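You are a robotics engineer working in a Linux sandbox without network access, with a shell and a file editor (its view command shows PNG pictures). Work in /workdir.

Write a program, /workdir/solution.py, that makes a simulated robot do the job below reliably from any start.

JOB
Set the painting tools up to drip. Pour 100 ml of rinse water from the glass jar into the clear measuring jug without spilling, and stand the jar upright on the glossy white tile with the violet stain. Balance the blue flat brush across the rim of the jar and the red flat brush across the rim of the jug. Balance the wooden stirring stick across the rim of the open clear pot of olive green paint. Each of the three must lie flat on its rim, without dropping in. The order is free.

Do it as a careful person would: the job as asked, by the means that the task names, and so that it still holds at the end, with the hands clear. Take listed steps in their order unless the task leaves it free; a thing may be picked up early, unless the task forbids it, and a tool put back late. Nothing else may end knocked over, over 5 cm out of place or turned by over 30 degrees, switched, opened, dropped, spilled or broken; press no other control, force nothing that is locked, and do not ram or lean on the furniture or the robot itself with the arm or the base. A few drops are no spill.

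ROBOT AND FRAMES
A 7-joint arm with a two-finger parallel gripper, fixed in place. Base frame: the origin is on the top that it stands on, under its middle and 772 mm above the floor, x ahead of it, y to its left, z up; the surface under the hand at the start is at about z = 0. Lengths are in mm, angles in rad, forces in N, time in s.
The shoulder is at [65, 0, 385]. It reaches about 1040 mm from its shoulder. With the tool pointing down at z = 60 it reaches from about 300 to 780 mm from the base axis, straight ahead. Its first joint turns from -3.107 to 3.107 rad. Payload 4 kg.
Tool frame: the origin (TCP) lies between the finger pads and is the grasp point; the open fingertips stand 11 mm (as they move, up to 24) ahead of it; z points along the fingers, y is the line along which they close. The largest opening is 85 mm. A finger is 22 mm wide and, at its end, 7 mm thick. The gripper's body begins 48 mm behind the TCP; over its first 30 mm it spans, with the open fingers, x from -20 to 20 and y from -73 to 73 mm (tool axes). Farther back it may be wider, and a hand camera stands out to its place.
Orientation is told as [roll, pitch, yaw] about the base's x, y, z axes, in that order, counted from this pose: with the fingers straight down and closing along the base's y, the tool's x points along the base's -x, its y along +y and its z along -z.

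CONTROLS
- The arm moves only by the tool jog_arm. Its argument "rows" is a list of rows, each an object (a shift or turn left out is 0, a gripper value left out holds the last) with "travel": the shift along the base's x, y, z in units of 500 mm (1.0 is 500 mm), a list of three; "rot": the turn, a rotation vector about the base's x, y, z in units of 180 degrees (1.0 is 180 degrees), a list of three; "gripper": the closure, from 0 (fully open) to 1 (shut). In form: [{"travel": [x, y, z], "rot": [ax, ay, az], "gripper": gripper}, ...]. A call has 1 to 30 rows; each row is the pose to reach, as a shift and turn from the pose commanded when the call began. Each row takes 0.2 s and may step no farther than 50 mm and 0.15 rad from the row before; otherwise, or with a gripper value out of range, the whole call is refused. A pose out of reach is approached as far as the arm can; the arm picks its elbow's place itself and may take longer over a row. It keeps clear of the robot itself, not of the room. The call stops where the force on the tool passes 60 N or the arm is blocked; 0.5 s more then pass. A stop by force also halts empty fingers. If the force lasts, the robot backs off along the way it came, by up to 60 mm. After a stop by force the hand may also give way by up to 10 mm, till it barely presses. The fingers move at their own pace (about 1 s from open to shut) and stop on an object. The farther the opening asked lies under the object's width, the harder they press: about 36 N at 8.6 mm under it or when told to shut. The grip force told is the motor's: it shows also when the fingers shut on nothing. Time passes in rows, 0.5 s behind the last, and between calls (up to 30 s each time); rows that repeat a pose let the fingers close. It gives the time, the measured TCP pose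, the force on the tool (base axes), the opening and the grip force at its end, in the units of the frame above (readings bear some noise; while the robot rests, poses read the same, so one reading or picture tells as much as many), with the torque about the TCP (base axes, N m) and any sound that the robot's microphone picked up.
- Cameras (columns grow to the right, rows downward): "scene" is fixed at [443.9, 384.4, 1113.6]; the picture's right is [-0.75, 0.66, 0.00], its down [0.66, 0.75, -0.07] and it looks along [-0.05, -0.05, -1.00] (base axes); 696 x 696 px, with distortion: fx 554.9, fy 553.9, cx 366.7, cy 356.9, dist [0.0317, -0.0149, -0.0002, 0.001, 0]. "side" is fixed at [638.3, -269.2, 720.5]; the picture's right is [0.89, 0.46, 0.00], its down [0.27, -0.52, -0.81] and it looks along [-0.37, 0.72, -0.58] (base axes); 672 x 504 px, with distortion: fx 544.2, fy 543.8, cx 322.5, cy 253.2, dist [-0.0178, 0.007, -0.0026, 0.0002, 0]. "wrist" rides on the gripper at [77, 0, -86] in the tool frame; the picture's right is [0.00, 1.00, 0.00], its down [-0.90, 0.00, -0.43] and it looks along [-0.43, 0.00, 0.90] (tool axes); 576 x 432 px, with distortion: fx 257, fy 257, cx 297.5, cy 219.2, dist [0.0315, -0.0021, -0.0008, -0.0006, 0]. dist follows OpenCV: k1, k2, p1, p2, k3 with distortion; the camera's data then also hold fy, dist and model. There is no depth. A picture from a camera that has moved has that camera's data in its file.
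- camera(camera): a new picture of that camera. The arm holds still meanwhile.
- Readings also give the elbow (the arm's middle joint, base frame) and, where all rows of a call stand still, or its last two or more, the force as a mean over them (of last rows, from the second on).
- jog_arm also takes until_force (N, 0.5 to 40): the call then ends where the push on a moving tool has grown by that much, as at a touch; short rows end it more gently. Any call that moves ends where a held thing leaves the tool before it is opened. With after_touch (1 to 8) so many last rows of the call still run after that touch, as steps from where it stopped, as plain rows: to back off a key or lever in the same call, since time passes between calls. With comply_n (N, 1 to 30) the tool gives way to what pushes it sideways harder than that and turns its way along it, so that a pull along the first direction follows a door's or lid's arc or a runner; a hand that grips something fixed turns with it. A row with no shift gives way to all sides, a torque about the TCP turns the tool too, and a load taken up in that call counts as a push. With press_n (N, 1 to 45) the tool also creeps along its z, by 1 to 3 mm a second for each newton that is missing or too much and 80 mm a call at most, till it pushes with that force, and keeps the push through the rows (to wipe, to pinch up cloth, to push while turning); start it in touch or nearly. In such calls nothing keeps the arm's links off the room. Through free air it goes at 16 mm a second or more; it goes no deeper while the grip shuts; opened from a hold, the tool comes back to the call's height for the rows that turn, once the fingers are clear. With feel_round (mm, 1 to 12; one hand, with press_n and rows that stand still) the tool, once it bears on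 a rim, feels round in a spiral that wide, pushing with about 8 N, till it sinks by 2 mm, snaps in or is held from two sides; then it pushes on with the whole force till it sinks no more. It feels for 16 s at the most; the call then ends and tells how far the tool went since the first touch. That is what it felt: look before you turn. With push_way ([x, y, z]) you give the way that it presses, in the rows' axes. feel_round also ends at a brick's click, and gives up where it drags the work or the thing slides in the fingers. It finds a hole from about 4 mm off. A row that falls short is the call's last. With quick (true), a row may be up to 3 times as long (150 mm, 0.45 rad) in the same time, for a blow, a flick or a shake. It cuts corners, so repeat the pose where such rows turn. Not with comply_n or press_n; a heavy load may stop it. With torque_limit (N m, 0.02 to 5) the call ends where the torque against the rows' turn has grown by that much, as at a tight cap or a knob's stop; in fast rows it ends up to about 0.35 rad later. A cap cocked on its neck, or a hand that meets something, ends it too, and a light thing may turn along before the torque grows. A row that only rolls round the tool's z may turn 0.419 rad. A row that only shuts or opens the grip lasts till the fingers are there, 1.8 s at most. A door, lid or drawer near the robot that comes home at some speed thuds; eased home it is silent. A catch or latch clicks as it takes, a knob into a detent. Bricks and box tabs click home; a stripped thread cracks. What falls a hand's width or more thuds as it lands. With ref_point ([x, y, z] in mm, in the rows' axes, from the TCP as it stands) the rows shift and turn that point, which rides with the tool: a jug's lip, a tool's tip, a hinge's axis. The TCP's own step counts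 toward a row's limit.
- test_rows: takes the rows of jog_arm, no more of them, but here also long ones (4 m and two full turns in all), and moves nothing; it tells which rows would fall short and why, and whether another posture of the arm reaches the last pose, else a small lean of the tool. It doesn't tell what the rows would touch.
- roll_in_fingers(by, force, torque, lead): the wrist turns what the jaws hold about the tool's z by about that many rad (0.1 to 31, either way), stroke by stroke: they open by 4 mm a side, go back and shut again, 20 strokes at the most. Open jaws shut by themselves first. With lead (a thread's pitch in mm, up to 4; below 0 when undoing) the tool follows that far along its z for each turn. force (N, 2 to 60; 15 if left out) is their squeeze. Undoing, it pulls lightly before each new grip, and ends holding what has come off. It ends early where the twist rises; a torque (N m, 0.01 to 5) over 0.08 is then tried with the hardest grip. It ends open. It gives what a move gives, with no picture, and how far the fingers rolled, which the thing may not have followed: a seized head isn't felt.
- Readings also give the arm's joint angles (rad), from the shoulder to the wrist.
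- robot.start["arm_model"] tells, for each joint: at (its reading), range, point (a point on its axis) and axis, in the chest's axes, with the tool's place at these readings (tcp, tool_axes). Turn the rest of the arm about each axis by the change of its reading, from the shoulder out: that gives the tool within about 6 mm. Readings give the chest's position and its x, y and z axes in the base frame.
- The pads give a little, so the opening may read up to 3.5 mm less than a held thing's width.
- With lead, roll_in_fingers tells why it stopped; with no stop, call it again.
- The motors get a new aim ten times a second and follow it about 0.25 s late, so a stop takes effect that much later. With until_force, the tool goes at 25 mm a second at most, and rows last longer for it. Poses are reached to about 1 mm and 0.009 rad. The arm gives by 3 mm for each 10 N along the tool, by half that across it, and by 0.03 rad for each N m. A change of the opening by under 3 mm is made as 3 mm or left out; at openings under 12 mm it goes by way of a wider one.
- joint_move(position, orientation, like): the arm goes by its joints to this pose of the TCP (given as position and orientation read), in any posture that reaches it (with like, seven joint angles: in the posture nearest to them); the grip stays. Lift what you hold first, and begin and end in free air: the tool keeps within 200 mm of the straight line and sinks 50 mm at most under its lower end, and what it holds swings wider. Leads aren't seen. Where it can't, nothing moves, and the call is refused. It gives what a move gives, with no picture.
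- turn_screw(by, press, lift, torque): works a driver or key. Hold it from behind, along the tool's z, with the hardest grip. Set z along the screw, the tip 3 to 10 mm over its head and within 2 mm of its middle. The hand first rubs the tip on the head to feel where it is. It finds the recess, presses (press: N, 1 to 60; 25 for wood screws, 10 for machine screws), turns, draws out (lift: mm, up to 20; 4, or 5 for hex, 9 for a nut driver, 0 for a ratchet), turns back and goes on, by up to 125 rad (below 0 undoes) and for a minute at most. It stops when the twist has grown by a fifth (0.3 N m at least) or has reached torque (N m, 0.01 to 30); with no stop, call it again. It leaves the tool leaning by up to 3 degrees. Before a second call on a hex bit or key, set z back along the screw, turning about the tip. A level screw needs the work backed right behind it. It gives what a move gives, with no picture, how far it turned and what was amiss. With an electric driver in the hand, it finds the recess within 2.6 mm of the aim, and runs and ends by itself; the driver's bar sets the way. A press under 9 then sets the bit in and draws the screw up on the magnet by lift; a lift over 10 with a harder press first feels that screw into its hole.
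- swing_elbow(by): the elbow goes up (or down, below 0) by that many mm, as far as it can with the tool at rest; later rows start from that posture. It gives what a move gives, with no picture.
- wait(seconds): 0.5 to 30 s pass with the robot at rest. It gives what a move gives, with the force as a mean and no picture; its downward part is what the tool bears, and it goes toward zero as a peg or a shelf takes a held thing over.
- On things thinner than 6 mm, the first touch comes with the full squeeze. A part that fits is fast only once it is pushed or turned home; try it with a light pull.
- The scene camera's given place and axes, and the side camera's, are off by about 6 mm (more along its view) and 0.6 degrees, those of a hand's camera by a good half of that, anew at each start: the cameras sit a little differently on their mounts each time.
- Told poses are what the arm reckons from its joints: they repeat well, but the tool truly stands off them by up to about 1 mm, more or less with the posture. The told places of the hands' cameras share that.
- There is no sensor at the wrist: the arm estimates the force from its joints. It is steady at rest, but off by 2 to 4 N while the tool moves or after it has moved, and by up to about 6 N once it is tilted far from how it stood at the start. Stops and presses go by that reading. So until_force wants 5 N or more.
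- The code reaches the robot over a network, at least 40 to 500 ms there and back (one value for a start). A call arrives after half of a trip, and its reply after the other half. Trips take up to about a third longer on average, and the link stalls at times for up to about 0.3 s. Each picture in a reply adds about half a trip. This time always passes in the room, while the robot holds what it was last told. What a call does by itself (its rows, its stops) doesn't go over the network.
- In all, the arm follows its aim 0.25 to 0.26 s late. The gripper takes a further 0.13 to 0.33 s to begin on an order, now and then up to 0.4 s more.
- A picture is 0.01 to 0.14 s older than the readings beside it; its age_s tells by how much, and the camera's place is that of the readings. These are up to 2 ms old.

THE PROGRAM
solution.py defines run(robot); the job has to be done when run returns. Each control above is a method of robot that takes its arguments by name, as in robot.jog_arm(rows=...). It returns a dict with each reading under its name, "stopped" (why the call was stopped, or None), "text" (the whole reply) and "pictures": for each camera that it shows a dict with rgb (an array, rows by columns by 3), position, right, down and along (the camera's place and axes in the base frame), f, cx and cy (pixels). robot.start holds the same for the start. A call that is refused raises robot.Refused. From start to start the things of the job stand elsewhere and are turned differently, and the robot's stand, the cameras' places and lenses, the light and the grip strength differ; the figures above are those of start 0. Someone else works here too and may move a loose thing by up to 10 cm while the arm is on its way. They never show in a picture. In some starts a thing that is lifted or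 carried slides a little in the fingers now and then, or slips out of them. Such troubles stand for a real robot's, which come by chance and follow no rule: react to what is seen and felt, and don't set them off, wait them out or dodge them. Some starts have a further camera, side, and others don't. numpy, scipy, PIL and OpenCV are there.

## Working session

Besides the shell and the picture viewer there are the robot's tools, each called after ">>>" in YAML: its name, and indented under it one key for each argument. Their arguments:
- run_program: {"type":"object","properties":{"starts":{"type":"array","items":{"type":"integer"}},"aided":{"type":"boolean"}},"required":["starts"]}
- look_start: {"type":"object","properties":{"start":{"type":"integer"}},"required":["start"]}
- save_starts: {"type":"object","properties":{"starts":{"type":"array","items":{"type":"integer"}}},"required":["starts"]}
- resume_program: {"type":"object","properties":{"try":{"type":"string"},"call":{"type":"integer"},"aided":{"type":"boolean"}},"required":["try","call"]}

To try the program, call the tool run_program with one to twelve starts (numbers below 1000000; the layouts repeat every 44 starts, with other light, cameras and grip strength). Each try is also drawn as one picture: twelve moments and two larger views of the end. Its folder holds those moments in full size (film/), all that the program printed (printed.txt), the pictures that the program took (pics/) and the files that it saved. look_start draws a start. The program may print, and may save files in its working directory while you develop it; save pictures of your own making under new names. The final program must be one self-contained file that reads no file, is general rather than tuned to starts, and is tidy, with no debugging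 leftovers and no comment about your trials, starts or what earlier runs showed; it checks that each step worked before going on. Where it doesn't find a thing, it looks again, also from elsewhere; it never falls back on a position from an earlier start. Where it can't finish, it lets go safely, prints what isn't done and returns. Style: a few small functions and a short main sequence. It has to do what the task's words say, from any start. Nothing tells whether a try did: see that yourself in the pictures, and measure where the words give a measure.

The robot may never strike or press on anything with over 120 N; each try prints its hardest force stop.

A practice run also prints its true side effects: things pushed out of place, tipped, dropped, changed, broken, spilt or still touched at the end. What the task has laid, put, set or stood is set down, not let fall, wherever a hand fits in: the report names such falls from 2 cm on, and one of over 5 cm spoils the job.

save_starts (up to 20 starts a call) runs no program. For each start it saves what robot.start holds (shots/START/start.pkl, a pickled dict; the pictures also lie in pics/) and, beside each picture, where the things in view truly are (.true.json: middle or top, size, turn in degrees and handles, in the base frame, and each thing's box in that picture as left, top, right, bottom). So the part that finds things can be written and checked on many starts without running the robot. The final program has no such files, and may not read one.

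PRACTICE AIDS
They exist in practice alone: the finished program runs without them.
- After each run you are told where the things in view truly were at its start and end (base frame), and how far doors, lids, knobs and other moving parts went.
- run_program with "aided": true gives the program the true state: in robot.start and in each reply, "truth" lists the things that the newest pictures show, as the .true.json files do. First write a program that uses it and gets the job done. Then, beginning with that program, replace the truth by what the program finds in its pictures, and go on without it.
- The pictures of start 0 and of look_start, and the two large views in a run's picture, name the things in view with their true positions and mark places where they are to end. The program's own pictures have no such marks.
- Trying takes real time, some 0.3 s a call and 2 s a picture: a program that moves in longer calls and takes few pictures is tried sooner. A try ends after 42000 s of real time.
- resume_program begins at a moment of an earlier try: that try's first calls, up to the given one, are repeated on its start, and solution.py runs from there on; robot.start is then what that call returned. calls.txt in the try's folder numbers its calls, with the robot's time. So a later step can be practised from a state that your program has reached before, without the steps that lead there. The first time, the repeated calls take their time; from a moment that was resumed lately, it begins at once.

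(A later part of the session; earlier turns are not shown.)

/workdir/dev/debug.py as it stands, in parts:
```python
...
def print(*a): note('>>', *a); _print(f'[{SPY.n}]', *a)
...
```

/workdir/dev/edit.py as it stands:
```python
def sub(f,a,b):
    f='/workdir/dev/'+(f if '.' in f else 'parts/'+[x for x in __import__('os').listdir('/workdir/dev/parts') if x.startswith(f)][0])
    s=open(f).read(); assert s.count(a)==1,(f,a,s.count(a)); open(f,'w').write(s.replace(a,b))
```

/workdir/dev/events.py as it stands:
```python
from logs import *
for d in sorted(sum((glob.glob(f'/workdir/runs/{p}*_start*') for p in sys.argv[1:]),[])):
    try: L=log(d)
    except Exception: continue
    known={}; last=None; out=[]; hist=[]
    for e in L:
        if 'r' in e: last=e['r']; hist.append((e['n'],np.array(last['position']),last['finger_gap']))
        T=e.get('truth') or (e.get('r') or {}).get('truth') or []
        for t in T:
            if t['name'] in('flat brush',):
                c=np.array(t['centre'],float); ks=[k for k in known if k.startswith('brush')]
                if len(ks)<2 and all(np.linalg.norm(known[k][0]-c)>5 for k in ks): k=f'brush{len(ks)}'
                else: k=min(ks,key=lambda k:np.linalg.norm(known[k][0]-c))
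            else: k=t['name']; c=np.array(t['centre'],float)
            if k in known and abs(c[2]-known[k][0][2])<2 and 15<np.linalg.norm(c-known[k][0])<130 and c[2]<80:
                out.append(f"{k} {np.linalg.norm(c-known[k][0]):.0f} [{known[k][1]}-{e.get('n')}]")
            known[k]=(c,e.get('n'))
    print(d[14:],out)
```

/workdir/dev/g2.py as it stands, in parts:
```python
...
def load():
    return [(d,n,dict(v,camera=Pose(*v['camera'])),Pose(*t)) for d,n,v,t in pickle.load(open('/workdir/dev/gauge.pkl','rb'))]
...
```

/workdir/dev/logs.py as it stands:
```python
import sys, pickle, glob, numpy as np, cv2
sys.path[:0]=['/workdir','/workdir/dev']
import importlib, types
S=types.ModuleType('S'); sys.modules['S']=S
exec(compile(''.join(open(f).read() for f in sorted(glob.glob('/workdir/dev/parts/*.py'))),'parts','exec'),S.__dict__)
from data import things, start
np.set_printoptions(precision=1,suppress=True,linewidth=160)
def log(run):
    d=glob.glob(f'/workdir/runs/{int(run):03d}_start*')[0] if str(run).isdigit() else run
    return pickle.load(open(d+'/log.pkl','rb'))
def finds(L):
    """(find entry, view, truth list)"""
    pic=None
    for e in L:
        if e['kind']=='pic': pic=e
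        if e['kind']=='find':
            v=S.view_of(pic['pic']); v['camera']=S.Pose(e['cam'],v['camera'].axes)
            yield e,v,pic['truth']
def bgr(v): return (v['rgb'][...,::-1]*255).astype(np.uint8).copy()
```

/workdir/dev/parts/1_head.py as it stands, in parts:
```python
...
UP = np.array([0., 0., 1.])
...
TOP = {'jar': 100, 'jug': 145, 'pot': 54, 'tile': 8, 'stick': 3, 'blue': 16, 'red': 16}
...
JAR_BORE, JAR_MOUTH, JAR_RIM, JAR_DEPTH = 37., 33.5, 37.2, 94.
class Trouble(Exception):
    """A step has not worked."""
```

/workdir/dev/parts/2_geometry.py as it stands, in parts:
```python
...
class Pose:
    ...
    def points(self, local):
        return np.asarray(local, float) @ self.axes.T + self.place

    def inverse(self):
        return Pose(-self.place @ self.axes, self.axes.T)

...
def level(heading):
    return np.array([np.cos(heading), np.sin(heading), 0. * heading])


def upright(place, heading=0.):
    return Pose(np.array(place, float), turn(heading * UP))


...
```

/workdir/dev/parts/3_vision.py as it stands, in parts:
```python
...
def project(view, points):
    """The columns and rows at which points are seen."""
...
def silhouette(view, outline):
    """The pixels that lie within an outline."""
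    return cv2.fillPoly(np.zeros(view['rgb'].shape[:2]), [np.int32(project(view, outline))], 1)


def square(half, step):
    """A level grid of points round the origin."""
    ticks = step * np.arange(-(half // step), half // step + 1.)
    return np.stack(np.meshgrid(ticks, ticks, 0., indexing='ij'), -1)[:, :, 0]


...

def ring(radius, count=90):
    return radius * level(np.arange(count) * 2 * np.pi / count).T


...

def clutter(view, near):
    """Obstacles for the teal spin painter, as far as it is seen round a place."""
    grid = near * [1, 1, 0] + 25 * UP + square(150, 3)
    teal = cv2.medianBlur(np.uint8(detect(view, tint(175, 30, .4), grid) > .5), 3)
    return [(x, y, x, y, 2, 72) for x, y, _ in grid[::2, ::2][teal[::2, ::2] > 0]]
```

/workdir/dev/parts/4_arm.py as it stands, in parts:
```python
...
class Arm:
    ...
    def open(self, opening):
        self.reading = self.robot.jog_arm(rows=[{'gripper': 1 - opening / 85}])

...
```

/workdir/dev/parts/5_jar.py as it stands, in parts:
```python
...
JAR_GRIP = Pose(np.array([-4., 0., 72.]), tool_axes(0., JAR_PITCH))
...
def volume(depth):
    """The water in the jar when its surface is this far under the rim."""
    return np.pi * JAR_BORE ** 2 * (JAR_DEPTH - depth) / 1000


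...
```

```bash
cd /workdir/dev; python events.py 011 012 013
```

```text
011_start0 ['pot lid 88 [None-None]', 'pot lid 88 [None-1]', 'pot lid 88 [1-1]', 'pot lid 88 [1-2]', 'pot lid 88 [2-2]', 'mixing cup 85 [15-15]', 'mixing cup 85 [15-16]', 'mixing cup 85 [16-16]', 'mixing cup 85 [16-17]', 'mixing cup 85 [17-17]', 'mixing cup 85 [17-20]', 'mixing cup 85 [30-30]', 'mixing cup 85 [30-31]', 'mixing cup 85 [31-31]', 'mixing cup 85 [31-32]', 'mixing cup 85 [32-32]', 'mixing cup 85 [35-35]', 'mixing cup 85 [35-36]', 'mixing cup 85 [36-36]', 'mixing cup 85 [36-37]', 'mixing cup 85 [37-37]', 'mixing cup 85 [39-39]', 'pot lid 88 [2-39]', 'mixing cup 85 [39-40]', 'mixing cup 85 [40-40]', 'mixing cup 85 [40-41]', 'mixing cup 85 [41-41]', 'mixing cup 85 [43-43]', 'mixing cup 85 [43-44]', 'mixing cup 85 [44-44]', 'mixing cup 85 [44-45]', 'mixing cup 85 [45-45]', 'mixing cup 85 [45-47]', 'mixing cup 85 [47-47]', 'mixing cup 85 [47-48]', 'mixing cup 85 [48-48]', 'mixing cup 85 [48-49]', 'mixing cup 85 [49-49]', 'mixing cup 85 [49-56]', 'mixing cup 85 [56-56]', 'mixing cup 85 [56-57]', 'mixing cup 85 [57-57]', 'mixing cup 85 [57-58]', 'mixing cup 85 [58-58]', 'mixing cup 85 [58-60]', 'mixing cup 85 [60-60]', 'mixing cup 85 [60-61]', 'mixing cup 85 [61-61]', 'mixing cup 85 [61-62]', 'mixing cup 85 [62-62]', 'mixing cup 85 [62-63]', 'mixing cup 85 [63-63]', 'mixing cup 85 [63-64]', 'mixing cup 85 [64-64]', 'mixing cup 85 [64-65]', 'mixing cup 85 [65-65]', 'mixing cup 85 [65-66]', 'mixing cup 85 [66-66]', 'mixing cup 85 [66-67]', 'mixing cup 85 [67-67]', 'mixing cup 85 [67-68]', 'mixing cup 85 [68-68]', 'mixing cup 85 [69-69]', 'mixing cup 85 [69-70]', 'mixing cup 85 [70-70]', 'mixing cup 85 [70-71]', 'mixing cup 85 [71-71]', 'mixing cup 85 [71-72]', 'mixing cup 85 [72-72]', 'mixing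 cup 85 [72-74]', 'mixing cup 85 [74-74]', 'mixing cup 85 [74-75]', 'mixing cup 85 [75-75]', 'mixing cup 85 [75-76]', 'mixing cup 85 [76-76]', 'mixing cup 85 [76-77]', 'mixing cup 85 [77-77]', 'mixing cup 85 [77-78]', 'mixing cup 85 [78-78]', 'mixing cup 85 [78-79]', 'mixing cup 85 [79-79]', 'mixing cup 85 [79-81]', 'mixing cup 85 [86-88]', 'mixing cup 85 [88-88]', 'mixing cup 85 [88-89]', 'mixing cup 85 [89-89]', 'mixing cup 85 [89-90]', 'mixing cup 85 [90-90]', 'mixing cup 85 [90-91]', 'mixing cup 85 [91-91]', 'mixing cup 85 [91-93]', 'mixing cup 85 [93-93]', 'mixing cup 85 [93-94]', 'mixing cup 85 [94-94]', 'mixing cup 85 [94-95]', 'mixing cup 85 [95-95]', 'mixing cup 85 [95-96]', 'mixing cup 85 [96-96]', 'mixing cup 85 [96-97]', 'mixing cup 85 [97-97]', 'mixing cup 85 [97-98]', 'mixing cup 85 [98-98]', 'mixing cup 85 [98-99]', 'mixing cup 85 [99-99]', 'mixing cup 85 [99-100]', 'mixing cup 85 [100-100]', 'mixing cup 85 [100-101]', 'mixing cup 85 [101-101]', 'mixing cup 85 [101-103]', 'mixing cup 85 [103-103]', 'mixing cup 85 [103-104]', 'mixing cup 85 [104-104]', 'mixing cup 85 [104-105]', 'mixing cup 85 [105-105]', 'mixing cup 85 [105-107]', 'mixing cup 85 [107-107]', 'mixing cup 85 [107-108]', 'mixing cup 85 [108-108]', 'mixing cup 85 [108-109]', 'mixing cup 85 [109-109]', 'mixing cup 85 [109-110]', 'mixing cup 85 [110-110]', 'mixing cup 85 [110-111]', 'mixing cup 85 [111-111]', 'mixing cup 85 [111-112]', 'mixing cup 85 [112-112]', 'mixing cup 85 [112-115]', 'mixing cup 85 [115-115]', 'mixing cup 85 [115-116]', 'mixing cup 85 [116-116]', 'mixing cup 85 [116-117]', 'mixing cup 85 [117-117]', 'mixing cup 85 [117-118]', 'mixing cup 85 [118-118]', 'mixing cup 85 [118-119]', 'mixing cup 85 [119-119]', 'mixing cup 85 [119-120]', 'mixing cup 85 [120-120]', 'mixing cup 85 [120-122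]', 'mixing cup 85 [122-122]', 'mixing cup 85 [122-123]', 'mixing cup 85 [123-123]', 'mixing cup 85 [123-124]', 'mixing cup 85 [124-124]', 'mixing cup 85 [124-126]', 'mixing cup 85 [126-126]', 'mixing cup 85 [126-127]', 'mixing cup 85 [127-127]', 'mixing cup 85 [127-128]', 'mixing cup 85 [128-128]', 'mixing cup 85 [128-129]', 'mixing cup 85 [129-129]', 'mixing cup 85 [129-130]', 'mixing cup 85 [130-130]', 'mixing cup 85 [130-131]', 'mixing cup 85 [131-131]', 'mixing cup 85 [131-132]', 'mixing cup 85 [132-132]', 'mixing cup 85 [132-133]', 'mixing cup 85 [133-133]', 'mixing cup 85 [133-134]', 'mixing cup 85 [134-134]', 'mixing cup 85 [134-135]', 'mixing cup 85 [135-135]', 'mixing cup 85 [135-136]', 'mixing cup 85 [136-136]', 'mixing cup 85 [136-138]', 'mixing cup 85 [138-138]', 'mixing cup 85 [138-139]', 'mixing cup 85 [139-139]', 'mixing cup 85 [139-140]', 'mixing cup 85 [140-140]', 'mixing cup 85 [140-142]', 'mixing cup 85 [142-142]', 'mixing cup 85 [142-143]', 'mixing cup 85 [143-143]', 'mixing cup 85 [143-144]', 'mixing cup 85 [144-144]', 'mixing cup 85 [144-145]', 'mixing cup 85 [145-145]', 'mixing cup 85 [145-146]', 'mixing cup 85 [146-146]', 'mixing cup 85 [146-147]', 'mixing cup 85 [147-147]', 'mixing cup 85 [147-148]', 'mixing cup 85 [148-148]', 'mixing cup 85 [148-149]', 'mixing cup 85 [149-149]', 'mixing cup 85 [149-150]', 'mixing cup 85 [150-150]', 'mixing cup 85 [150-152]', 'mixing cup 85 [152-152]', 'mixing cup 85 [152-153]', 'mixing cup 85 [153-153]', 'mixing cup 85 [153-154]', 'mixing cup 85 [154-154]', 'mixing cup 85 [154-156]', 'mixing cup 85 [156-156]', 'mixing cup 85 [156-157]', 'mixing cup 85 [157-157]', 'mixing cup 85 [157-158]', 'mixing cup 85 [158-158]', 'mixing cup 85 [158-159]', 'mixing cup 85 [159-159]', 'mixing cup 85 [159-160]', 'mixing cup 85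 [160-160]', 'mixing cup 85 [160-161]', 'mixing cup 85 [161-161]', 'mixing cup 85 [161-162]', 'mixing cup 85 [162-162]', 'mixing cup 85 [162-163]', 'mixing cup 85 [163-163]', 'mixing cup 85 [163-164]', 'mixing cup 85 [164-164]', 'mixing cup 85 [164-165]', 'mixing cup 85 [165-165]']
011_start1 ['mixing cup 86 [12-12]', 'mixing cup 86 [12-13]', 'mixing cup 86 [13-13]', 'mixing cup 86 [13-14]', 'mixing cup 86 [14-14]', 'mixing cup 86 [14-15]', 'mixing cup 86 [15-15]', 'mixing cup 86 [17-17]', 'mixing cup 86 [17-18]', 'mixing cup 86 [18-18]', 'mixing cup 86 [18-19]', 'mixing cup 86 [19-19]', 'mixing cup 86 [21-21]', 'mixing cup 86 [21-22]', 'mixing cup 86 [22-22]', 'mixing cup 86 [22-23]', 'mixing cup 86 [23-23]', 'mixing cup 86 [23-24]', 'mixing cup 86 [24-24]', 'mixing cup 86 [24-25]', 'mixing cup 86 [25-25]', 'mixing cup 86 [26-26]', 'mixing cup 86 [26-27]', 'mixing cup 86 [27-27]', 'mixing cup 86 [27-28]', 'mixing cup 86 [28-28]', 'mixing cup 86 [28-29]', 'mixing cup 86 [29-29]', 'mixing cup 86 [29-30]', 'mixing cup 86 [30-30]', 'mixing cup 86 [41-41]', 'mixing cup 86 [41-42]', 'mixing cup 86 [42-42]', 'mixing cup 86 [42-43]', 'mixing cup 86 [43-43]', 'mixing cup 86 [43-44]', 'mixing cup 86 [44-44]', 'mixing cup 86 [44-45]', 'mixing cup 86 [45-45]', 'mixing cup 86 [45-46]', 'mixing cup 86 [46-46]', 'mixing cup 86 [46-47]', 'mixing cup 86 [47-47]', 'mixing cup 86 [47-48]', 'mixing cup 86 [48-48]', 'mixing cup 86 [48-49]', 'mixing cup 86 [49-49]', 'mixing cup 86 [49-50]', 'mixing cup 86 [50-50]', 'mixing cup 86 [50-51]', 'mixing cup 86 [51-51]', 'mixing cup 86 [51-52]', 'mixing cup 86 [52-52]', 'mixing cup 86 [52-53]', 'mixing cup 86 [53-53]', 'mixing cup 86 [53-54]', 'mixing cup 86 [54-54]', 'mixing cup 86 [54-55]', 'mixing cup 86 [55-55]', 'mixing cup 86 [55-62]', 'mixing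 cup 86 [62-62]', 'mixing cup 86 [62-63]', 'mixing cup 86 [63-63]', 'mixing cup 86 [63-64]', 'mixing cup 86 [64-64]', 'mixing cup 86 [64-66]', 'mixing cup 86 [66-66]', 'mixing cup 86 [66-67]', 'mixing cup 86 [67-67]', 'brush0 67 [67-68]', 'mixing cup 86 [67-68]', 'mixing cup 86 [68-68]', 'mixing cup 86 [68-69]', 'mixing cup 86 [69-69]', 'mixing cup 86 [69-70]', 'mixing cup 86 [70-70]', 'mixing cup 86 [70-71]', 'mixing cup 86 [71-71]', 'mixing cup 86 [71-72]', 'mixing cup 86 [72-72]', 'mixing cup 86 [72-73]', 'mixing cup 86 [73-73]', 'mixing cup 86 [73-74]', 'mixing cup 86 [74-74]', 'mixing cup 86 [74-75]', 'mixing cup 86 [75-75]', 'mixing cup 86 [75-76]', 'mixing cup 86 [76-76]', 'mixing cup 86 [76-78]', 'mixing cup 86 [78-78]', 'mixing cup 86 [78-79]', 'mixing cup 86 [79-79]', 'mixing cup 86 [79-80]', 'mixing cup 86 [80-80]', 'mixing cup 86 [80-81]', 'mixing cup 86 [81-81]', 'mixing cup 86 [81-82]', 'mixing cup 86 [82-82]', 'mixing cup 86 [82-83]', 'mixing cup 86 [83-83]', 'mixing cup 86 [83-84]', 'mixing cup 86 [84-84]', 'mixing cup 86 [84-85]', 'mixing cup 86 [85-85]', 'mixing cup 86 [85-86]', 'mixing cup 86 [86-86]', 'mixing cup 86 [86-87]', 'mixing cup 86 [87-87]', 'mixing cup 86 [87-88]', 'mixing cup 86 [88-88]', 'mixing cup 86 [88-89]', 'mixing cup 86 [89-89]', 'mixing cup 86 [89-90]', 'mixing cup 86 [90-90]', 'mixing cup 86 [90-91]', 'mixing cup 86 [91-91]', 'mixing cup 86 [91-93]', 'mixing cup 86 [93-93]', 'mixing cup 86 [93-94]', 'mixing cup 86 [94-94]', 'mixing cup 86 [94-95]', 'mixing cup 86 [95-95]', 'mixing cup 86 [95-96]', 'mixing cup 86 [96-96]', 'mixing cup 86 [96-97]', 'mixing cup 86 [97-97]', 'mixing cup 86 [97-98]', 'mixing cup 86 [98-98]', 'mixing cup 86 [98-99]', 'mixing cup 86 [99-99]', 'mixing cup 86 [99-100]', 'mixing cup 86 [100-100]', 'mixing cup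 86 [100-101]', 'mixing cup 86 [101-101]', 'mixing cup 86 [108-108]', 'mixing cup 86 [108-109]', 'mixing cup 86 [109-109]', 'mixing cup 86 [109-110]', 'mixing cup 86 [110-110]', 'mixing cup 86 [110-124]', 'mixing cup 86 [124-124]', 'mixing cup 86 [124-125]', 'mixing cup 86 [125-125]', 'mixing cup 86 [125-126]', 'mixing cup 86 [126-126]', 'mixing cup 86 [126-127]', 'mixing cup 86 [127-127]', 'mixing cup 86 [127-128]', 'mixing cup 86 [128-128]', 'mixing cup 86 [128-129]', 'mixing cup 86 [129-129]', 'mixing cup 86 [129-130]', 'mixing cup 86 [130-130]', 'mixing cup 86 [130-131]', 'mixing cup 86 [131-131]', 'mixing cup 86 [131-132]', 'mixing cup 86 [132-132]', 'mixing cup 86 [132-133]', 'mixing cup 86 [133-133]', 'mixing cup 86 [133-134]', 'mixing cup 86 [134-134]', 'mixing cup 86 [134-135]', 'mixing cup 86 [135-135]', 'mixing cup 86 [135-136]', 'mixing cup 86 [136-136]', 'mixing cup 86 [136-137]', 'mixing cup 86 [137-137]', 'mixing cup 86 [137-138]', 'mixing cup 86 [138-138]', 'mixing cup 86 [138-139]', 'mixing cup 86 [139-139]', 'mixing cup 86 [139-140]', 'mixing cup 86 [140-140]', 'mixing cup 86 [140-141]', 'mixing cup 86 [141-141]', 'mixing cup 86 [141-142]', 'mixing cup 86 [142-142]', 'mixing cup 86 [142-143]', 'mixing cup 86 [143-143]', 'mixing cup 86 [143-144]', 'mixing cup 86 [144-144]', 'mixing cup 86 [144-145]', 'mixing cup 86 [145-145]', 'mixing cup 86 [145-146]', 'mixing cup 86 [146-146]', 'mixing cup 86 [146-147]', 'mixing cup 86 [147-147]']
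011_start22 ['mixing cup 85 [18-35]', 'mixing cup 85 [35-35]', 'mixing cup 85 [35-36]', 'mixing cup 85 [36-36]', 'mixing cup 85 [36-37]', 'mixing cup 85 [37-37]', 'mixing cup 85 [37-39]', 'mixing cup 85 [39-39]', 'mixing cup 85 [39-40]', 'mixing cup 85 [40-40]', 'mixing cup 85 [40-41]', 'mixing cup 85 [41-41]', 'mixing cup 85 [43-43]', 'mixing cup 85 [43-44]', 'mixing cup 85 [44-44]', 'mixing cup 85 [44-45]', 'mixing cup 85 [45-45]', 'mixing cup 85 [45-47]', 'mixing cup 85 [47-47]', 'mixing cup 85 [47-48]', 'mixing cup 85 [48-48]', 'mixing cup 85 [48-49]', 'mixing cup 85 [49-49]', 'mixing cup 85 [49-50]', 'mixing cup 85 [50-50]', 'mixing cup 85 [56-56]', 'mixing cup 85 [56-57]', 'mixing cup 85 [57-57]', 'mixing cup 85 [57-58]', 'mixing cup 85 [58-58]', 'mixing cup 85 [58-59]', 'mixing cup 85 [59-59]', 'mixing cup 85 [59-60]', 'mixing cup 85 [60-60]', 'mixing cup 85 [60-70]', 'pot lid 76 [76-77]', 'pot lid 76 [77-78]', 'pot lid 76 [78-79]', 'mixing cup 85 [74-107]', 'mixing cup 85 [109-122]', 'mixing cup 85 [122-122]', 'mixing cup 85 [122-123]', 'mixing cup 85 [123-123]', 'mixing cup 85 [123-124]', 'mixing cup 85 [124-124]', 'mixing cup 85 [124-126]', 'mixing cup 85 [126-126]', 'mixing cup 85 [126-127]', 'mixing cup 85 [127-127]', 'mixing cup 85 [127-128]', 'mixing cup 85 [128-128]', 'mixing cup 85 [128-129]', 'mixing cup 85 [129-129]', 'mixing cup 85 [129-131]', 'mixing cup 85 [131-131]', 'mixing cup 85 [131-132]', 'mixing cup 85 [132-132]', 'mixing cup 85 [132-133]', 'mixing cup 85 [133-133]', 'mixing cup 85 [135-135]', 'mixing cup 85 [135-136]', 'mixing cup 85 [136-136]', 'mixing cup 85 [136-137]', 'mixing cup 85 [137-137]', 'mixing cup 85 [137-139]', 'mixing cup 85 [139-139]', 'mixing cup 85 [139-140]', 'mixing cup 85 [140-140]', 'mixing cup 85 [140-141]', 'mixing cup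 85 [141-141]', 'mixing cup 85 [156-156]', 'mixing cup 85 [156-157]', 'mixing cup 85 [157-157]', 'mixing cup 85 [157-158]', 'mixing cup 85 [158-158]', 'mixing cup 85 [158-159]', 'mixing cup 85 [159-159]', 'mixing cup 85 [159-160]', 'mixing cup 85 [160-160]', 'mixing cup 85 [160-167]', 'pot lid 88 [171-172]', 'pot lid 88 [172-172]', 'mixing cup 85 [171-172]', 'mixing cup 85 [172-172]', 'pot lid 88 [172-173]', 'pot lid 88 [173-173]', 'mixing cup 85 [172-173]', 'mixing cup 85 [173-173]', 'pot lid 88 [173-174]', 'pot lid 88 [174-174]', 'mixing cup 85 [173-174]', 'mixing cup 85 [174-174]', 'pot lid 88 [174-175]', 'pot lid 88 [175-175]', 'mixing cup 85 [174-175]', 'mixing cup 85 [175-175]', 'pot lid 88 [175-176]', 'pot lid 88 [176-176]', 'mixing cup 85 [175-176]', 'mixing cup 85 [176-176]', 'pot lid 88 [178-178]', 'pot lid 88 [178-179]', 'pot lid 88 [179-179]', 'pot lid 88 [179-180]', 'pot lid 88 [180-180]', 'pot lid 88 [180-181]', 'pot lid 88 [181-181]', 'pot lid 88 [181-182]', 'pot lid 88 [182-182]', 'pot lid 88 [182-183]', 'pot lid 88 [183-183]', 'pot lid 88 [183-184]', 'pot lid 88 [184-184]', 'pot lid 88 [184-185]', 'pot lid 88 [185-185]', 'mixing cup 85 [176-199]', 'mixing cup 85 [201-218]', 'mixing cup 85 [218-218]', 'pot lid 88 [185-218]', 'mixing cup 85 [218-219]', 'mixing cup 85 [219-219]', 'mixing cup 85 [219-220]', 'mixing cup 85 [220-220]', 'mixing cup 85 [220-222]', 'mixing cup 85 [222-222]', 'mixing cup 85 [222-223]', 'mixing cup 85 [223-223]', 'mixing cup 85 [223-224]', 'mixing cup 85 [224-224]', 'mixing cup 85 [226-226]', 'mixing cup 85 [226-227]', 'mixing cup 85 [227-227]', 'mixing cup 85 [227-228]', 'mixing cup 85 [228-228]', 'mixing cup 85 [228-230]', 'mixing cup 85 [230-230]', 'mixing cup 85 [230-231]', 'mixing cup 85 [231-231]', 'mixing cup 85 [231-232]',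 'mixing cup 85 [232-232]', 'mixing cup 85 [232-233]', 'mixing cup 85 [233-233]', 'mixing cup 85 [239-239]', 'mixing cup 85 [239-240]', 'mixing cup 85 [240-240]', 'mixing cup 85 [240-241]', 'mixing cup 85 [241-241]', 'mixing cup 85 [241-242]', 'mixing cup 85 [242-242]', 'mixing cup 85 [242-243]', 'mixing cup 85 [243-243]', 'mixing cup 85 [243-253]', 'pot lid 76 [259-260]', 'pot lid 76 [260-261]', 'pot lid 76 [261-262]']
011_start3 ['pot lid 88 [None-None]', 'pot lid 88 [None-1]', 'pot lid 88 [1-1]', 'pot lid 88 [1-2]', 'pot lid 88 [2-2]', 'mixing cup 85 [10-10]', 'mixing cup 85 [10-11]', 'mixing cup 85 [11-11]', 'mixing cup 85 [11-12]', 'mixing cup 85 [12-12]', 'mixing cup 85 [15-15]', 'mixing cup 85 [15-16]', 'mixing cup 85 [16-16]', 'mixing cup 85 [16-17]', 'mixing cup 85 [17-17]', 'mixing cup 85 [17-18]', 'mixing cup 85 [18-20]', 'mixing cup 85 [20-20]', 'mixing cup 85 [20-21]', 'mixing cup 85 [21-21]', 'mixing cup 85 [21-22]', 'mixing cup 85 [22-22]', 'mixing cup 85 [22-33]', 'mixing cup 85 [33-33]', 'mixing cup 85 [33-34]', 'mixing cup 85 [34-34]', 'pot lid 88 [2-34]', 'mixing cup 85 [34-35]', 'mixing cup 85 [35-35]', 'mixing cup 85 [35-36]', 'mixing cup 85 [36-36]', 'mixing cup 85 [36-38]', 'mixing cup 85 [38-38]', 'pot lid 88 [38-38]', 'mixing cup 85 [38-39]', 'mixing cup 85 [39-39]', 'pot lid 88 [38-39]', 'pot lid 88 [39-39]', 'mixing cup 85 [39-40]', 'mixing cup 85 [40-40]', 'pot lid 88 [39-40]', 'pot lid 88 [40-40]', 'mixing cup 85 [42-42]', 'mixing cup 85 [42-43]', 'mixing cup 85 [43-43]', 'mixing cup 85 [43-44]', 'mixing cup 85 [44-44]', 'mixing cup 85 [44-46]', 'mixing cup 85 [46-46]', 'mixing cup 85 [46-47]', 'mixing cup 85 [47-47]', 'mixing cup 85 [47-48]', 'mixing cup 85 [48-48]', 'mixing cup 85 [48-55]', 'mixing cup 85 [55-55]', 'mixing cup 85 [55-56]',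 'mixing cup 85 [56-56]', 'mixing cup 85 [56-57]', 'mixing cup 85 [57-57]', 'mixing cup 85 [57-59]', 'mixing cup 85 [59-59]', 'mixing cup 85 [59-60]', 'mixing cup 85 [60-60]', 'mixing cup 85 [60-61]', 'mixing cup 85 [61-61]', 'mixing cup 85 [61-62]', 'mixing cup 85 [62-62]', 'mixing cup 85 [62-63]', 'mixing cup 85 [63-63]', 'mixing cup 85 [63-64]', 'mixing cup 85 [64-64]', 'mixing cup 85 [64-65]', 'mixing cup 85 [65-65]', 'mixing cup 85 [65-66]', 'mixing cup 85 [66-66]', 'mixing cup 85 [66-68]', 'mixing cup 85 [68-68]', 'mixing cup 85 [68-69]', 'mixing cup 85 [69-69]', 'mixing cup 85 [69-70]', 'mixing cup 85 [70-70]', 'mixing cup 85 [70-72]', 'mixing cup 85 [72-72]', 'mixing cup 85 [72-73]', 'mixing cup 85 [73-73]', 'mixing cup 85 [73-74]', 'mixing cup 85 [74-74]', 'mixing cup 85 [74-75]', 'mixing cup 85 [75-75]', 'mixing cup 85 [75-76]', 'mixing cup 85 [76-76]', 'mixing cup 85 [76-77]', 'mixing cup 85 [77-77]', 'mixing cup 85 [80-80]', 'mixing cup 85 [80-81]', 'mixing cup 85 [81-81]', 'mixing cup 85 [81-82]', 'mixing cup 85 [82-82]', 'mixing cup 85 [82-83]', 'mixing cup 85 [83-83]', 'mixing cup 85 [83-84]', 'mixing cup 85 [84-84]', 'mixing cup 85 [84-85]', 'mixing cup 85 [85-85]', 'mixing cup 85 [87-87]', 'mixing cup 85 [87-88]', 'mixing cup 85 [88-88]', 'mixing cup 85 [88-89]', 'mixing cup 85 [89-89]', 'mixing cup 85 [89-90]', 'mixing cup 85 [90-90]', 'mixing cup 85 [90-92]', 'mixing cup 85 [92-92]', 'mixing cup 85 [92-93]', 'mixing cup 85 [93-93]', 'stirring stick 28 [93-94]', 'mixing cup 85 [93-94]', 'mixing cup 85 [94-94]', 'stirring stick 27 [94-95]', 'mixing cup 85 [94-95]', 'mixing cup 85 [95-95]', 'mixing cup 85 [95-96]', 'mixing cup 85 [96-96]', 'mixing cup 85 [96-97]', 'mixing cup 85 [97-97]', 'stirring stick 15 [97-98]', 'mixing cup 85 [97-98]', 'mixing cup 85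 [98-98]', 'mixing cup 85 [98-99]', 'mixing cup 85 [99-99]', 'stirring stick 15 [99-100]', 'mixing cup 85 [99-100]', 'mixing cup 85 [100-100]', 'mixing cup 85 [100-101]', 'mixing cup 85 [101-101]', 'mixing cup 85 [101-102]', 'mixing cup 85 [102-102]', 'mixing cup 85 [102-104]', 'mixing cup 85 [104-104]', 'mixing cup 85 [104-105]', 'mixing cup 85 [105-105]', 'mixing cup 85 [105-106]', 'mixing cup 85 [106-106]', 'mixing cup 85 [108-108]', 'pot lid 88 [94-108]', 'mixing cup 85 [108-109]', 'mixing cup 85 [109-109]', 'mixing cup 85 [109-110]', 'mixing cup 85 [110-110]', 'mixing cup 85 [110-112]', 'mixing cup 85 [112-112]', 'mixing cup 85 [112-113]', 'mixing cup 85 [113-113]', 'mixing cup 85 [113-114]', 'mixing cup 85 [114-114]', 'mixing cup 85 [114-115]', 'mixing cup 85 [115-115]', 'mixing cup 85 [115-116]', 'mixing cup 85 [116-116]', 'mixing cup 85 [116-117]', 'mixing cup 85 [117-117]', 'mixing cup 85 [117-118]', 'mixing cup 85 [118-118]', 'mixing cup 85 [118-119]', 'mixing cup 85 [119-119]', 'mixing cup 85 [119-120]', 'mixing cup 85 [120-120]', 'mixing cup 85 [120-121]', 'mixing cup 85 [121-121]', 'pot lid 88 [121-121]', 'mixing cup 85 [121-122]', 'mixing cup 85 [122-122]', 'pot lid 88 [121-122]', 'mixing cup 85 [122-123]', 'mixing cup 85 [123-123]', 'mixing cup 85 [123-124]', 'mixing cup 85 [124-124]', 'mixing cup 85 [124-126]', 'mixing cup 85 [126-126]', 'pot lid 88 [126-126]', 'mixing cup 85 [126-127]', 'mixing cup 85 [127-127]', 'pot lid 88 [126-127]', 'pot lid 88 [127-127]', 'mixing cup 85 [127-128]', 'mixing cup 85 [128-128]', 'pot lid 88 [127-128]', 'pot lid 88 [128-128]', 'mixing cup 85 [128-129]', 'mixing cup 85 [129-129]', 'pot lid 88 [128-129]', 'pot lid 88 [129-129]', 'mixing cup 85 [130-130]', 'mixing cup 85 [130-131]', 'mixing cup 85 [131-131]', 'mixing cup 85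 [131-132]', 'mixing cup 85 [132-132]', 'mixing cup 85 [132-133]', 'mixing cup 85 [133-133]', 'mixing cup 85 [133-135]', 'mixing cup 85 [135-135]', 'mixing cup 85 [135-136]', 'mixing cup 85 [136-136]', 'mixing cup 85 [136-137]', 'mixing cup 85 [137-137]', 'mixing cup 85 [137-138]', 'mixing cup 85 [138-138]', 'mixing cup 85 [138-139]', 'mixing cup 85 [139-139]', 'mixing cup 85 [139-140]', 'mixing cup 85 [140-140]', 'mixing cup 85 [140-141]', 'mixing cup 85 [141-141]', 'mixing cup 85 [142-142]', 'mixing cup 85 [142-143]', 'mixing cup 85 [143-143]', 'pot lid 88 [129-143]', 'mixing cup 85 [143-144]', 'mixing cup 85 [144-144]', 'mixing cup 85 [144-145]', 'mixing cup 85 [145-145]', 'mixing cup 85 [145-146]', 'mixing cup 85 [146-146]', 'mixing cup 85 [146-147]', 'mixing cup 85 [147-147]', 'mixing cup 85 [147-148]', 'mixing cup 85 [148-148]', 'mixing cup 85 [150-150]', 'mixing cup 85 [150-151]', 'mixing cup 85 [151-151]', 'mixing cup 85 [151-152]', 'mixing cup 85 [152-152]', 'mixing cup 85 [152-154]', 'mixing cup 85 [154-154]', 'mixing cup 85 [154-155]', 'mixing cup 85 [155-155]', 'mixing cup 85 [155-156]', 'mixing cup 85 [156-156]', 'mixing cup 85 [156-157]', 'mixing cup 85 [157-157]', 'mixing cup 85 [157-158]', 'mixing cup 85 [158-158]', 'mixing cup 85 [158-159]', 'mixing cup 85 [159-159]', 'mixing cup 85 [159-160]', 'mixing cup 85 [160-160]', 'mixing cup 85 [160-161]', 'mixing cup 85 [161-161]', 'mixing cup 85 [161-162]', 'mixing cup 85 [162-162]', 'mixing cup 85 [162-163]', 'mixing cup 85 [163-163]', 'mixing cup 85 [163-164]', 'mixing cup 85 [164-164]', 'mixing cup 85 [164-165]', 'mixing cup 85 [165-165]', 'mixing cup 85 [165-167]', 'mixing cup 85 [167-167]', 'mixing cup 85 [167-168]', 'mixing cup 85 [168-168]', 'mixing cup 85 [168-169]', 'mixing cup 85 [169-169]', 'mixing cup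 85 [169-171]', 'mixing cup 85 [171-171]', 'mixing cup 85 [171-172]', 'mixing cup 85 [172-172]', 'mixing cup 85 [172-173]', 'mixing cup 85 [173-173]', 'mixing cup 85 [173-174]', 'mixing cup 85 [174-174]', 'mixing cup 85 [174-175]', 'mixing cup 85 [175-175]', 'mixing cup 85 [175-176]', 'mixing cup 85 [176-176]', 'mixing cup 85 [176-177]', 'mixing cup 85 [177-177]', 'mixing cup 85 [177-178]', 'mixing cup 85 [178-178]', 'mixing cup 85 [178-179]', 'mixing cup 85 [179-179]', 'mixing cup 85 [186-186]', 'mixing cup 85 [186-187]', 'mixing cup 85 [187-187]', 'mixing cup 85 [187-188]', 'mixing cup 85 [188-188]', 'mixing cup 85 [188-192]', 'mixing cup 85 [193-193]', 'mixing cup 85 [193-194]', 'mixing cup 85 [194-194]', 'mixing cup 85 [194-195]', 'mixing cup 85 [195-195]', 'mixing cup 85 [195-196]', 'mixing cup 85 [196-196]', 'mixing cup 85 [196-197]', 'mixing cup 85 [197-197]', 'mixing cup 85 [197-198]', 'mixing cup 85 [198-198]', 'mixing cup 85 [198-199]', 'mixing cup 85 [199-199]', 'mixing cup 85 [199-200]']
< truncated lines 5-18 >
...2]', 'mixing cup 85 [412-413]', 'mixing cup 85 [413-413]', 'mixing cup 85 [413-414]', 'mixing cup 85 [414-414]', 'mixing cup 85 [414-417]', 'mixing cup 85 [417-417]', 'mixing cup 85 [417-418]', 'mixing cup 85 [418-418]', 'mixing cup 85 [418-419]', 'mixing cup 85 [419-419]', 'mixing cup 85 [419-420]', 'mixing cup 85 [420-420]', 'mixing cup 85 [420-421]', 'mixing cup 85 [421-421]', 'mixing cup 85 [421-422]', 'mixing cup 85 [422-422]', 'mixing cup 85 [422-423]', 'mixing cup 85 [423-423]', 'mixing cup 85 [423-424]', 'mixing cup 85 [424-424]', 'mixing cup 85 [424-425]', 'mixing cup 85 [425-425]', 'mixing cup 85 [425-426]', 'mixing cup 85 [426-426]', 'mixing cup 85 [427-427]', 'mixing cup 85 [427-428]', 'mixing cup 85 [428-428]', 'mixing cup 85 [428-429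]', 'mixing cup 85 [429-429]', 'mixing cup 85 [429-430]', 'mixing cup 85 [430-430]', 'mixing cup 85 [430-431]', 'mixing cup 85 [431-431]', 'mixing cup 85 [431-432]', 'mixing cup 85 [432-432]', 'mixing cup 85 [432-433]', 'mixing cup 85 [433-433]', 'mixing cup 85 [436-436]', 'mixing cup 85 [436-437]', 'mixing cup 85 [437-437]', 'mixing cup 85 [437-438]', 'mixing cup 85 [438-438]', 'mixing cup 85 [438-441]', 'mixing cup 85 [441-441]', 'mixing cup 85 [441-442]', 'mixing cup 85 [442-442]', 'mixing cup 85 [442-443]', 'mixing cup 85 [443-443]', 'mixing cup 85 [443-444]', 'mixing cup 85 [444-444]', 'mixing cup 85 [444-445]', 'mixing cup 85 [445-445]', 'mixing cup 85 [445-446]', 'mixing cup 85 [446-446]', 'mixing cup 85 [446-447]', 'mixing cup 85 [447-447]', 'mixing cup 85 [447-448]', 'mixing cup 85 [448-448]', 'mixing cup 85 [448-449]', 'mixing cup 85 [449-449]', 'mixing cup 85 [449-450]', 'mixing cup 85 [450-450]', 'mixing cup 85 [458-458]', 'mixing cup 85 [458-459]', 'mixing cup 85 [459-459]', 'mixing cup 85 [459-460]', 'mixing cup 85 [460-460]', 'mixing cup 85 [460-461]', 'mixing cup 85 [461-461]', 'mixing cup 85 [461-462]', 'mixing cup 85 [462-462]', 'mixing cup 85 [462-463]', 'mixing cup 85 [463-463]', 'mixing cup 85 [463-464]', 'mixing cup 85 [467-467]', 'mixing cup 85 [467-468]', 'mixing cup 85 [468-468]', 'mixing cup 85 [468-469]', 'mixing cup 85 [469-469]', 'mixing cup 85 [469-470]', 'mixing cup 85 [470-470]', 'mixing cup 85 [470-471]', 'mixing cup 85 [471-471]', 'mixing cup 85 [471-472]', 'mixing cup 85 [472-472]', 'mixing cup 85 [472-473]', 'mixing cup 85 [473-473]', 'mixing cup 85 [473-482]', 'mixing cup 85 [482-482]', 'mixing cup 85 [482-483]', 'mixing cup 85 [483-483]', 'mixing cup 85 [483-484]', 'mixing cup 85 [484-484]', 'mixing cup 85 [484-485]', 'mixing cup 85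 [485-485]', 'mixing cup 85 [485-486]', 'mixing cup 85 [486-486]', 'mixing cup 85 [486-487]', 'mixing cup 85 [487-487]', 'mixing cup 85 [487-489]']
013_start7 ['mixing cup 87 [33-35]', 'mixing cup 87 [36-36]', 'mixing cup 87 [36-37]', 'mixing cup 87 [37-37]', 'mixing cup 87 [37-38]', 'mixing cup 87 [38-38]', 'mixing cup 87 [38-41]', 'mixing cup 87 [41-41]', 'mixing cup 87 [41-42]', 'mixing cup 87 [42-42]', 'mixing cup 87 [42-43]', 'mixing cup 87 [43-43]', 'mixing cup 87 [43-44]', 'mixing cup 87 [44-44]', 'mixing cup 87 [44-45]', 'mixing cup 87 [45-45]', 'mixing cup 87 [45-46]', 'mixing cup 87 [46-46]', 'mixing cup 87 [46-47]', 'mixing cup 87 [47-47]', 'mixing cup 87 [47-48]', 'mixing cup 87 [48-48]', 'mixing cup 87 [48-49]', 'mixing cup 87 [49-49]', 'mixing cup 87 [49-50]', 'mixing cup 87 [50-50]', 'mixing cup 87 [50-51]', 'mixing cup 87 [51-51]', 'mixing cup 87 [51-52]', 'mixing cup 87 [52-52]', 'mixing cup 87 [52-53]', 'mixing cup 87 [53-53]', 'mixing cup 87 [53-54]', 'mixing cup 87 [54-54]', 'mixing cup 87 [62-62]', 'mixing cup 87 [62-63]', 'mixing cup 87 [63-63]', 'mixing cup 87 [63-64]', 'mixing cup 87 [64-64]', 'mixing cup 87 [64-65]', 'mixing cup 87 [169-182]', 'mixing cup 87 [182-182]', 'mixing cup 87 [182-183]', 'mixing cup 87 [183-183]', 'mixing cup 87 [183-184]', 'mixing cup 87 [184-184]', 'mixing cup 87 [184-194]', 'mixing cup 87 [194-194]', 'mixing cup 87 [194-195]', 'mixing cup 87 [195-195]', 'mixing cup 87 [195-196]', 'mixing cup 87 [196-196]', 'mixing cup 87 [196-220]', 'mixing cup 87 [221-221]', 'mixing cup 87 [221-222]', 'mixing cup 87 [222-222]', 'mixing cup 87 [222-223]', 'mixing cup 87 [223-223]', 'mixing cup 87 [223-224]', 'mixing cup 87 [225-225]', 'mixing cup 87 [225-226]', 'mixing cup 87 [226-226]', 'mixing cup 87 [226-227]', 'mixing cup 87 [227-227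]', 'mixing cup 87 [227-228]', 'mixing cup 87 [228-228]', 'mixing cup 87 [228-229]', 'mixing cup 87 [229-229]', 'mixing cup 87 [229-230]', 'mixing cup 87 [230-230]', 'mixing cup 87 [230-231]', 'mixing cup 87 [231-231]', 'mixing cup 87 [231-232]', 'mixing cup 87 [232-232]', 'mixing cup 87 [232-233]', 'mixing cup 87 [233-233]', 'mixing cup 87 [233-234]', 'mixing cup 87 [234-234]', 'mixing cup 87 [234-235]', 'mixing cup 87 [235-235]', 'mixing cup 87 [235-275]', 'mixing cup 87 [275-275]', 'mixing cup 87 [275-276]', 'mixing cup 87 [276-276]', 'mixing cup 87 [276-277]', 'mixing cup 87 [277-277]', 'mixing cup 87 [277-278]', 'mixing cup 87 [278-278]', 'mixing cup 87 [278-281]', 'mixing cup 87 [281-281]', 'mixing cup 87 [281-282]', 'mixing cup 87 [282-282]', 'mixing cup 87 [282-283]', 'mixing cup 87 [283-283]', 'mixing cup 87 [283-284]', 'mixing cup 87 [284-284]', 'mixing cup 87 [284-285]', 'mixing cup 87 [285-285]', 'mixing cup 87 [285-286]', 'mixing cup 87 [286-286]', 'mixing cup 87 [286-287]', 'mixing cup 87 [287-287]', 'mixing cup 87 [287-288]', 'mixing cup 87 [288-288]', 'mixing cup 87 [288-289]', 'mixing cup 87 [289-289]', 'mixing cup 87 [289-292]', 'mixing cup 87 [292-292]', 'mixing cup 87 [292-293]', 'mixing cup 87 [293-293]', 'mixing cup 87 [293-294]', 'mixing cup 87 [294-294]', 'mixing cup 87 [297-297]', 'mixing cup 87 [297-298]', 'mixing cup 87 [298-298]', 'mixing cup 87 [298-299]', 'mixing cup 87 [299-299]', 'mixing cup 87 [299-300]', 'mixing cup 87 [300-300]', 'mixing cup 87 [300-301]', 'mixing cup 87 [301-301]', 'mixing cup 87 [301-302]', 'mixing cup 87 [302-302]', 'mixing cup 87 [302-303]', 'mixing cup 87 [303-303]', 'mixing cup 87 [303-304]', 'mixing cup 87 [304-304]', 'mixing cup 87 [304-305]', 'mixing cup 87 [305-305]', 'mixing cup 87 [305-306]', 'mixing cup 87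 [306-308]', 'mixing cup 87 [308-308]', 'mixing cup 87 [308-309]', 'mixing cup 87 [309-309]', 'mixing cup 87 [309-310]', 'mixing cup 87 [310-310]', 'mixing cup 87 [310-311]', 'mixing cup 87 [311-311]', 'mixing cup 87 [311-312]', 'mixing cup 87 [312-312]', 'mixing cup 87 [312-313]', 'mixing cup 87 [313-313]', 'mixing cup 87 [313-315]', 'mixing cup 87 [315-315]', 'mixing cup 87 [315-316]', 'mixing cup 87 [316-316]', 'mixing cup 87 [316-317]', 'mixing cup 87 [317-317]', 'mixing cup 87 [317-318]', 'mixing cup 87 [318-318]', 'mixing cup 87 [318-319]', 'mixing cup 87 [319-319]', 'mixing cup 87 [319-320]', 'mixing cup 87 [320-320]', 'mixing cup 87 [320-321]', 'mixing cup 87 [321-321]', 'mixing cup 87 [321-322]', 'mixing cup 87 [322-322]', 'mixing cup 87 [322-323]', 'mixing cup 87 [323-323]', 'mixing cup 87 [323-324]', 'mixing cup 87 [324-324]', 'mixing cup 87 [324-325]', 'mixing cup 87 [325-325]', 'mixing cup 87 [325-326]', 'mixing cup 87 [326-326]', 'mixing cup 87 [326-327]', 'mixing cup 87 [327-327]', 'mixing cup 87 [327-328]', 'mixing cup 87 [328-328]', 'mixing cup 87 [328-329]', 'mixing cup 87 [329-329]', 'mixing cup 87 [329-330]', 'mixing cup 87 [330-330]', 'mixing cup 87 [352-362]', 'mixing cup 87 [363-363]', 'mixing cup 87 [363-364]', 'mixing cup 87 [364-364]', 'mixing cup 87 [364-365]', 'mixing cup 87 [365-365]', 'mixing cup 87 [365-366]', 'mixing cup 87 [400-400]', 'mixing cup 87 [400-401]', 'mixing cup 87 [401-401]', 'mixing cup 87 [401-402]', 'mixing cup 87 [402-402]', 'mixing cup 87 [402-403]', 'mixing cup 87 [403-403]', 'mixing cup 87 [403-404]', 'mixing cup 87 [404-404]']
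```

```bash
cd /workdir/dev; rm events.py; python - <<'E'
from edit import sub
s=open('parts/3_vision.py').read()
a=s.index('def ring(radius'); b=s.index('def clutter(')
s=s[:a]+'''def ring(radius, count=180):
    return radius * level(np.arange(count) * 2 * np.pi / count).T


def fit_ring(view, shade, steps, guess, rise):
    """The middle of the circle, within `rise` above and below a pose, where a shade changes most.
    Steps holds a (radius, rating of the shade's fall from inside to outside) for each edge."""
    half = 1.2 * np.linalg.norm(guess.place - view['camera'].place) / view['f']

    def shades(middles, radius):
        pixels = project(view, middles[..., None, :] + ring(radius) @ guess.axes.T)
        return map_coordinates(shade, [pixels[..., 1], pixels[..., 0]], order=1, mode='nearest')

    def misfit(middles):
        falls = [rating(shades(middles, radius - half) - shades(middles, radius + half)) for radius, rating in steps]
        return -np.tanh(np.nan_to_num(falls, nan=.3)).mean((0, -1))

    layers = [guess.place + square(8, 1).reshape(-1, 3) + z * UP for z in np.arange(-rise, rise + 1, 1.5)]
    starts = sorted((layer[misfit(layer).argmin()] for layer in layers), key=misfit)[:8]
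    fits = [minimize(misfit, start, method='Nelder-Mead', tol=.01, options={'initial_simplex': start + np.eye(4, 3) / 2})
            for start in starts]
    best = min(fits, key=lambda fit: fit.fun)
    if best.fun > -.35:
        raise Trouble('the rim of the jar or the edge of its water cannot be seen')
    return best.x


def jar_rim(view, jar):
    """The middle of the rim of the jar, whose pose is roughly known."""
    shade = np.log(cv2.GaussianBlur(view['rgb'], (0, 0), .6).mean(2) + .04) / .35
    return fit_ring(view, shade, [(JAR_RIM, np.abs), (JAR_MOUTH, np.negative)], jar @ upright(TOP['jar'] * UP), 12)


def water_surface(view, rim):
    """The middle of the water's surface, which is bluer than the bare wall, as seen through the jar's mouth."""
    red, _, blue = cv2.split(cv2.GaussianBlur(view['rgb'], (0, 0), .8) + .04)
    shade = np.where(silhouette(view, rim + ring(JAR_MOUTH - 1.5)), np.log(blue / red) / .05, np.nan)
    return fit_ring(view, shade, [(JAR_BORE, np.positive)], upright(rim - 52 * UP), 36)


'''+s[b:]
open('parts/3_vision.py','w').write(s)
E
cat > t_gauge.py <<'E'
from logs import *
from S import *
import time,g2
last=None
for d,n,v,t in g2.load():
    if '34' in d and 140<n<280: continue
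    jar=t@JAR_GRIP.inverse(); t0=time.time(); rim=jar_rim(v,jar); w=water_surface(v,rim); ax=jar.inverse().axes@(rim-w)
    if d!=last: print(); print(d[9:],end=': '); last=d
    print('%.0f(z%.1f,%.1f°)'%(volume(np.linalg.norm(rim-w)),jar.inverse().points(rim)[2]-100,np.degrees(ax[0]/ax[2])),end=' ')
print(time.time()-t0)
E
python t_gauge.py; grep -n "red" ../runs/013_start20/trace.txt | cut -c1-150 | tail -12
```

```text
0: 219(z-0.2,-0.6°) 219(z-0.1,-0.4°) 
1: 219(z0.1,-0.2°) 217(z-0.3,-0.6°) 217(z-0.1,-0.2°) 132(z-0.2,-0.3°) 123(z-0.0,-0.2°) 
20: 218(z0.5,-0.3°) 219(z0.1,0.1°) 219(z-0.0,0.2°) 219(z0.6,0.3°) 
22: 220(z1.2,0.9°) 220(z0.8,0.8°) 136(z0.7,0.4°) 129(z0.6,0.3°) 125(z1.2,0.4°) 125(z0.8,0.5°) 
3: 219(z0.5,0.2°) 223(z0.7,0.7°) 141(z0.4,0.4°) 130(z0.6,0.3°) 129(z0.2,0.5°) 
33: 220(z0.6,0.4°) 218(z0.3,0.5°) 183(z0.5,0.7°) 185(z0.7,1.2°) 182(z0.5,0.7°) 181(z0.7,0.7°) 153(z0.4,0.6°) 145(z0.4,0.3°) 147(z-0.0,0.0°) 
34: 218(z0.6,-0.6°) 217(z0.6,0.2°) 135(z0.4,0.2°) 136(z0.5,0.9°) 130(z0.4,0.9°) 128(z0.4,0.6°) 
7: 217(z1.2,0.0°) 217(z0.8,0.1°) 135(z1.2,0.3°) 126(z0.9,0.3°) 128(z0.9,0.3°) 128(z0.8,0.3°) 126(z0.9,0.2°) 122(z0.7,0.2°) 0.9651081562042236
9:[50 122s] find red 0.80 share 1.0  [417.7 -86.7   0. ] h-2 off 9
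22:>> pour: stopped in row 3: the arm was blocked; the commanded pose is now the measured one
27:>> pour: stopped in row 3: the arm was blocked; the commanded pose is now the measured one
31:>> pour: stopped in row 3: the arm was blocked; the commanded pose is now the measured one
69:[264 531s] find red 0.77 share 1.0  [416.7 -86.7   0. ] h-2 off 1
70:[270 555s] find red 0.51 share 0.5  [461.7 -87.7   0. ] h-1 off 45
71:[276 579s] find red 0.79 share 1.0  [469.7 -87.7   0. ] h-2 off 53
72:>> balance: there is no free way to the red
73:>> balance: there is no free way to the red
74:>> balance: there is no free way to the red
120:>> not done: 100 ml in the jug, the red brush across the jug, the jar on the tile, the blue brush across the jar
```

```bash
cd /workdir/dev; cat > t_red.py <<'E'
from logs import *
from S import *
F=[(e,v) for e,v,t in finds(log('/workdir/runs/013_start20')) if e['name']=='red']
e,v=F[3]; red=upright(*e['got']); C=np.array(clutter(v,red.place))
im=bgr(v)
for x,y,*_ in C: cv2.circle(im,tuple(project(v,np.array([x,y,25])).astype(int)),1,(0,0,255),-1)
st,T=start(20)
print(T); loc=red.inverse().points(np.column_stack([C[:,:2],0*C[:,0]]))
for x in range(-100,101,20):
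    m=abs(loc[:,0]-x)<10
    if m.any(): print(x,loc[m,1][abs(loc[m,1]).argmin()].round(),end='; ')
cv2.imwrite('/workdir/view/m.png',cv2.resize(im,None,fx=1.5,fy=1.5))
pickle.dump((red.place,red.heading,C),open('red20.pkl','wb'))
E
python t_red.py
```

```text
{'jar': (array([671., 199.]), np.float64(-2.775073510670984)), 'jug': (array([982.9, 122.9]), np.float64(0.13962634015954611)), 'tile': (array([281., 119.]), np.float64(0.3665191429188092)), 'stick': (array([732.,  56.]), np.float64(2.8797932657906435)), 'pot': (array([541.,  40.]), np.float64(-3.12413936106985)), 'blue': (array([407., -37.]), np.float64(0.05235987755982989)), 'red': (array([417., -88.]), np.float64(-0.03490658503988659))}
-100 -63.0; -80 -56.0; -60 -56.0; -40 -55.0; -20 -54.0; 0 -54.0; 20 -53.0; 40 -52.0; 60 -52.0; 
```

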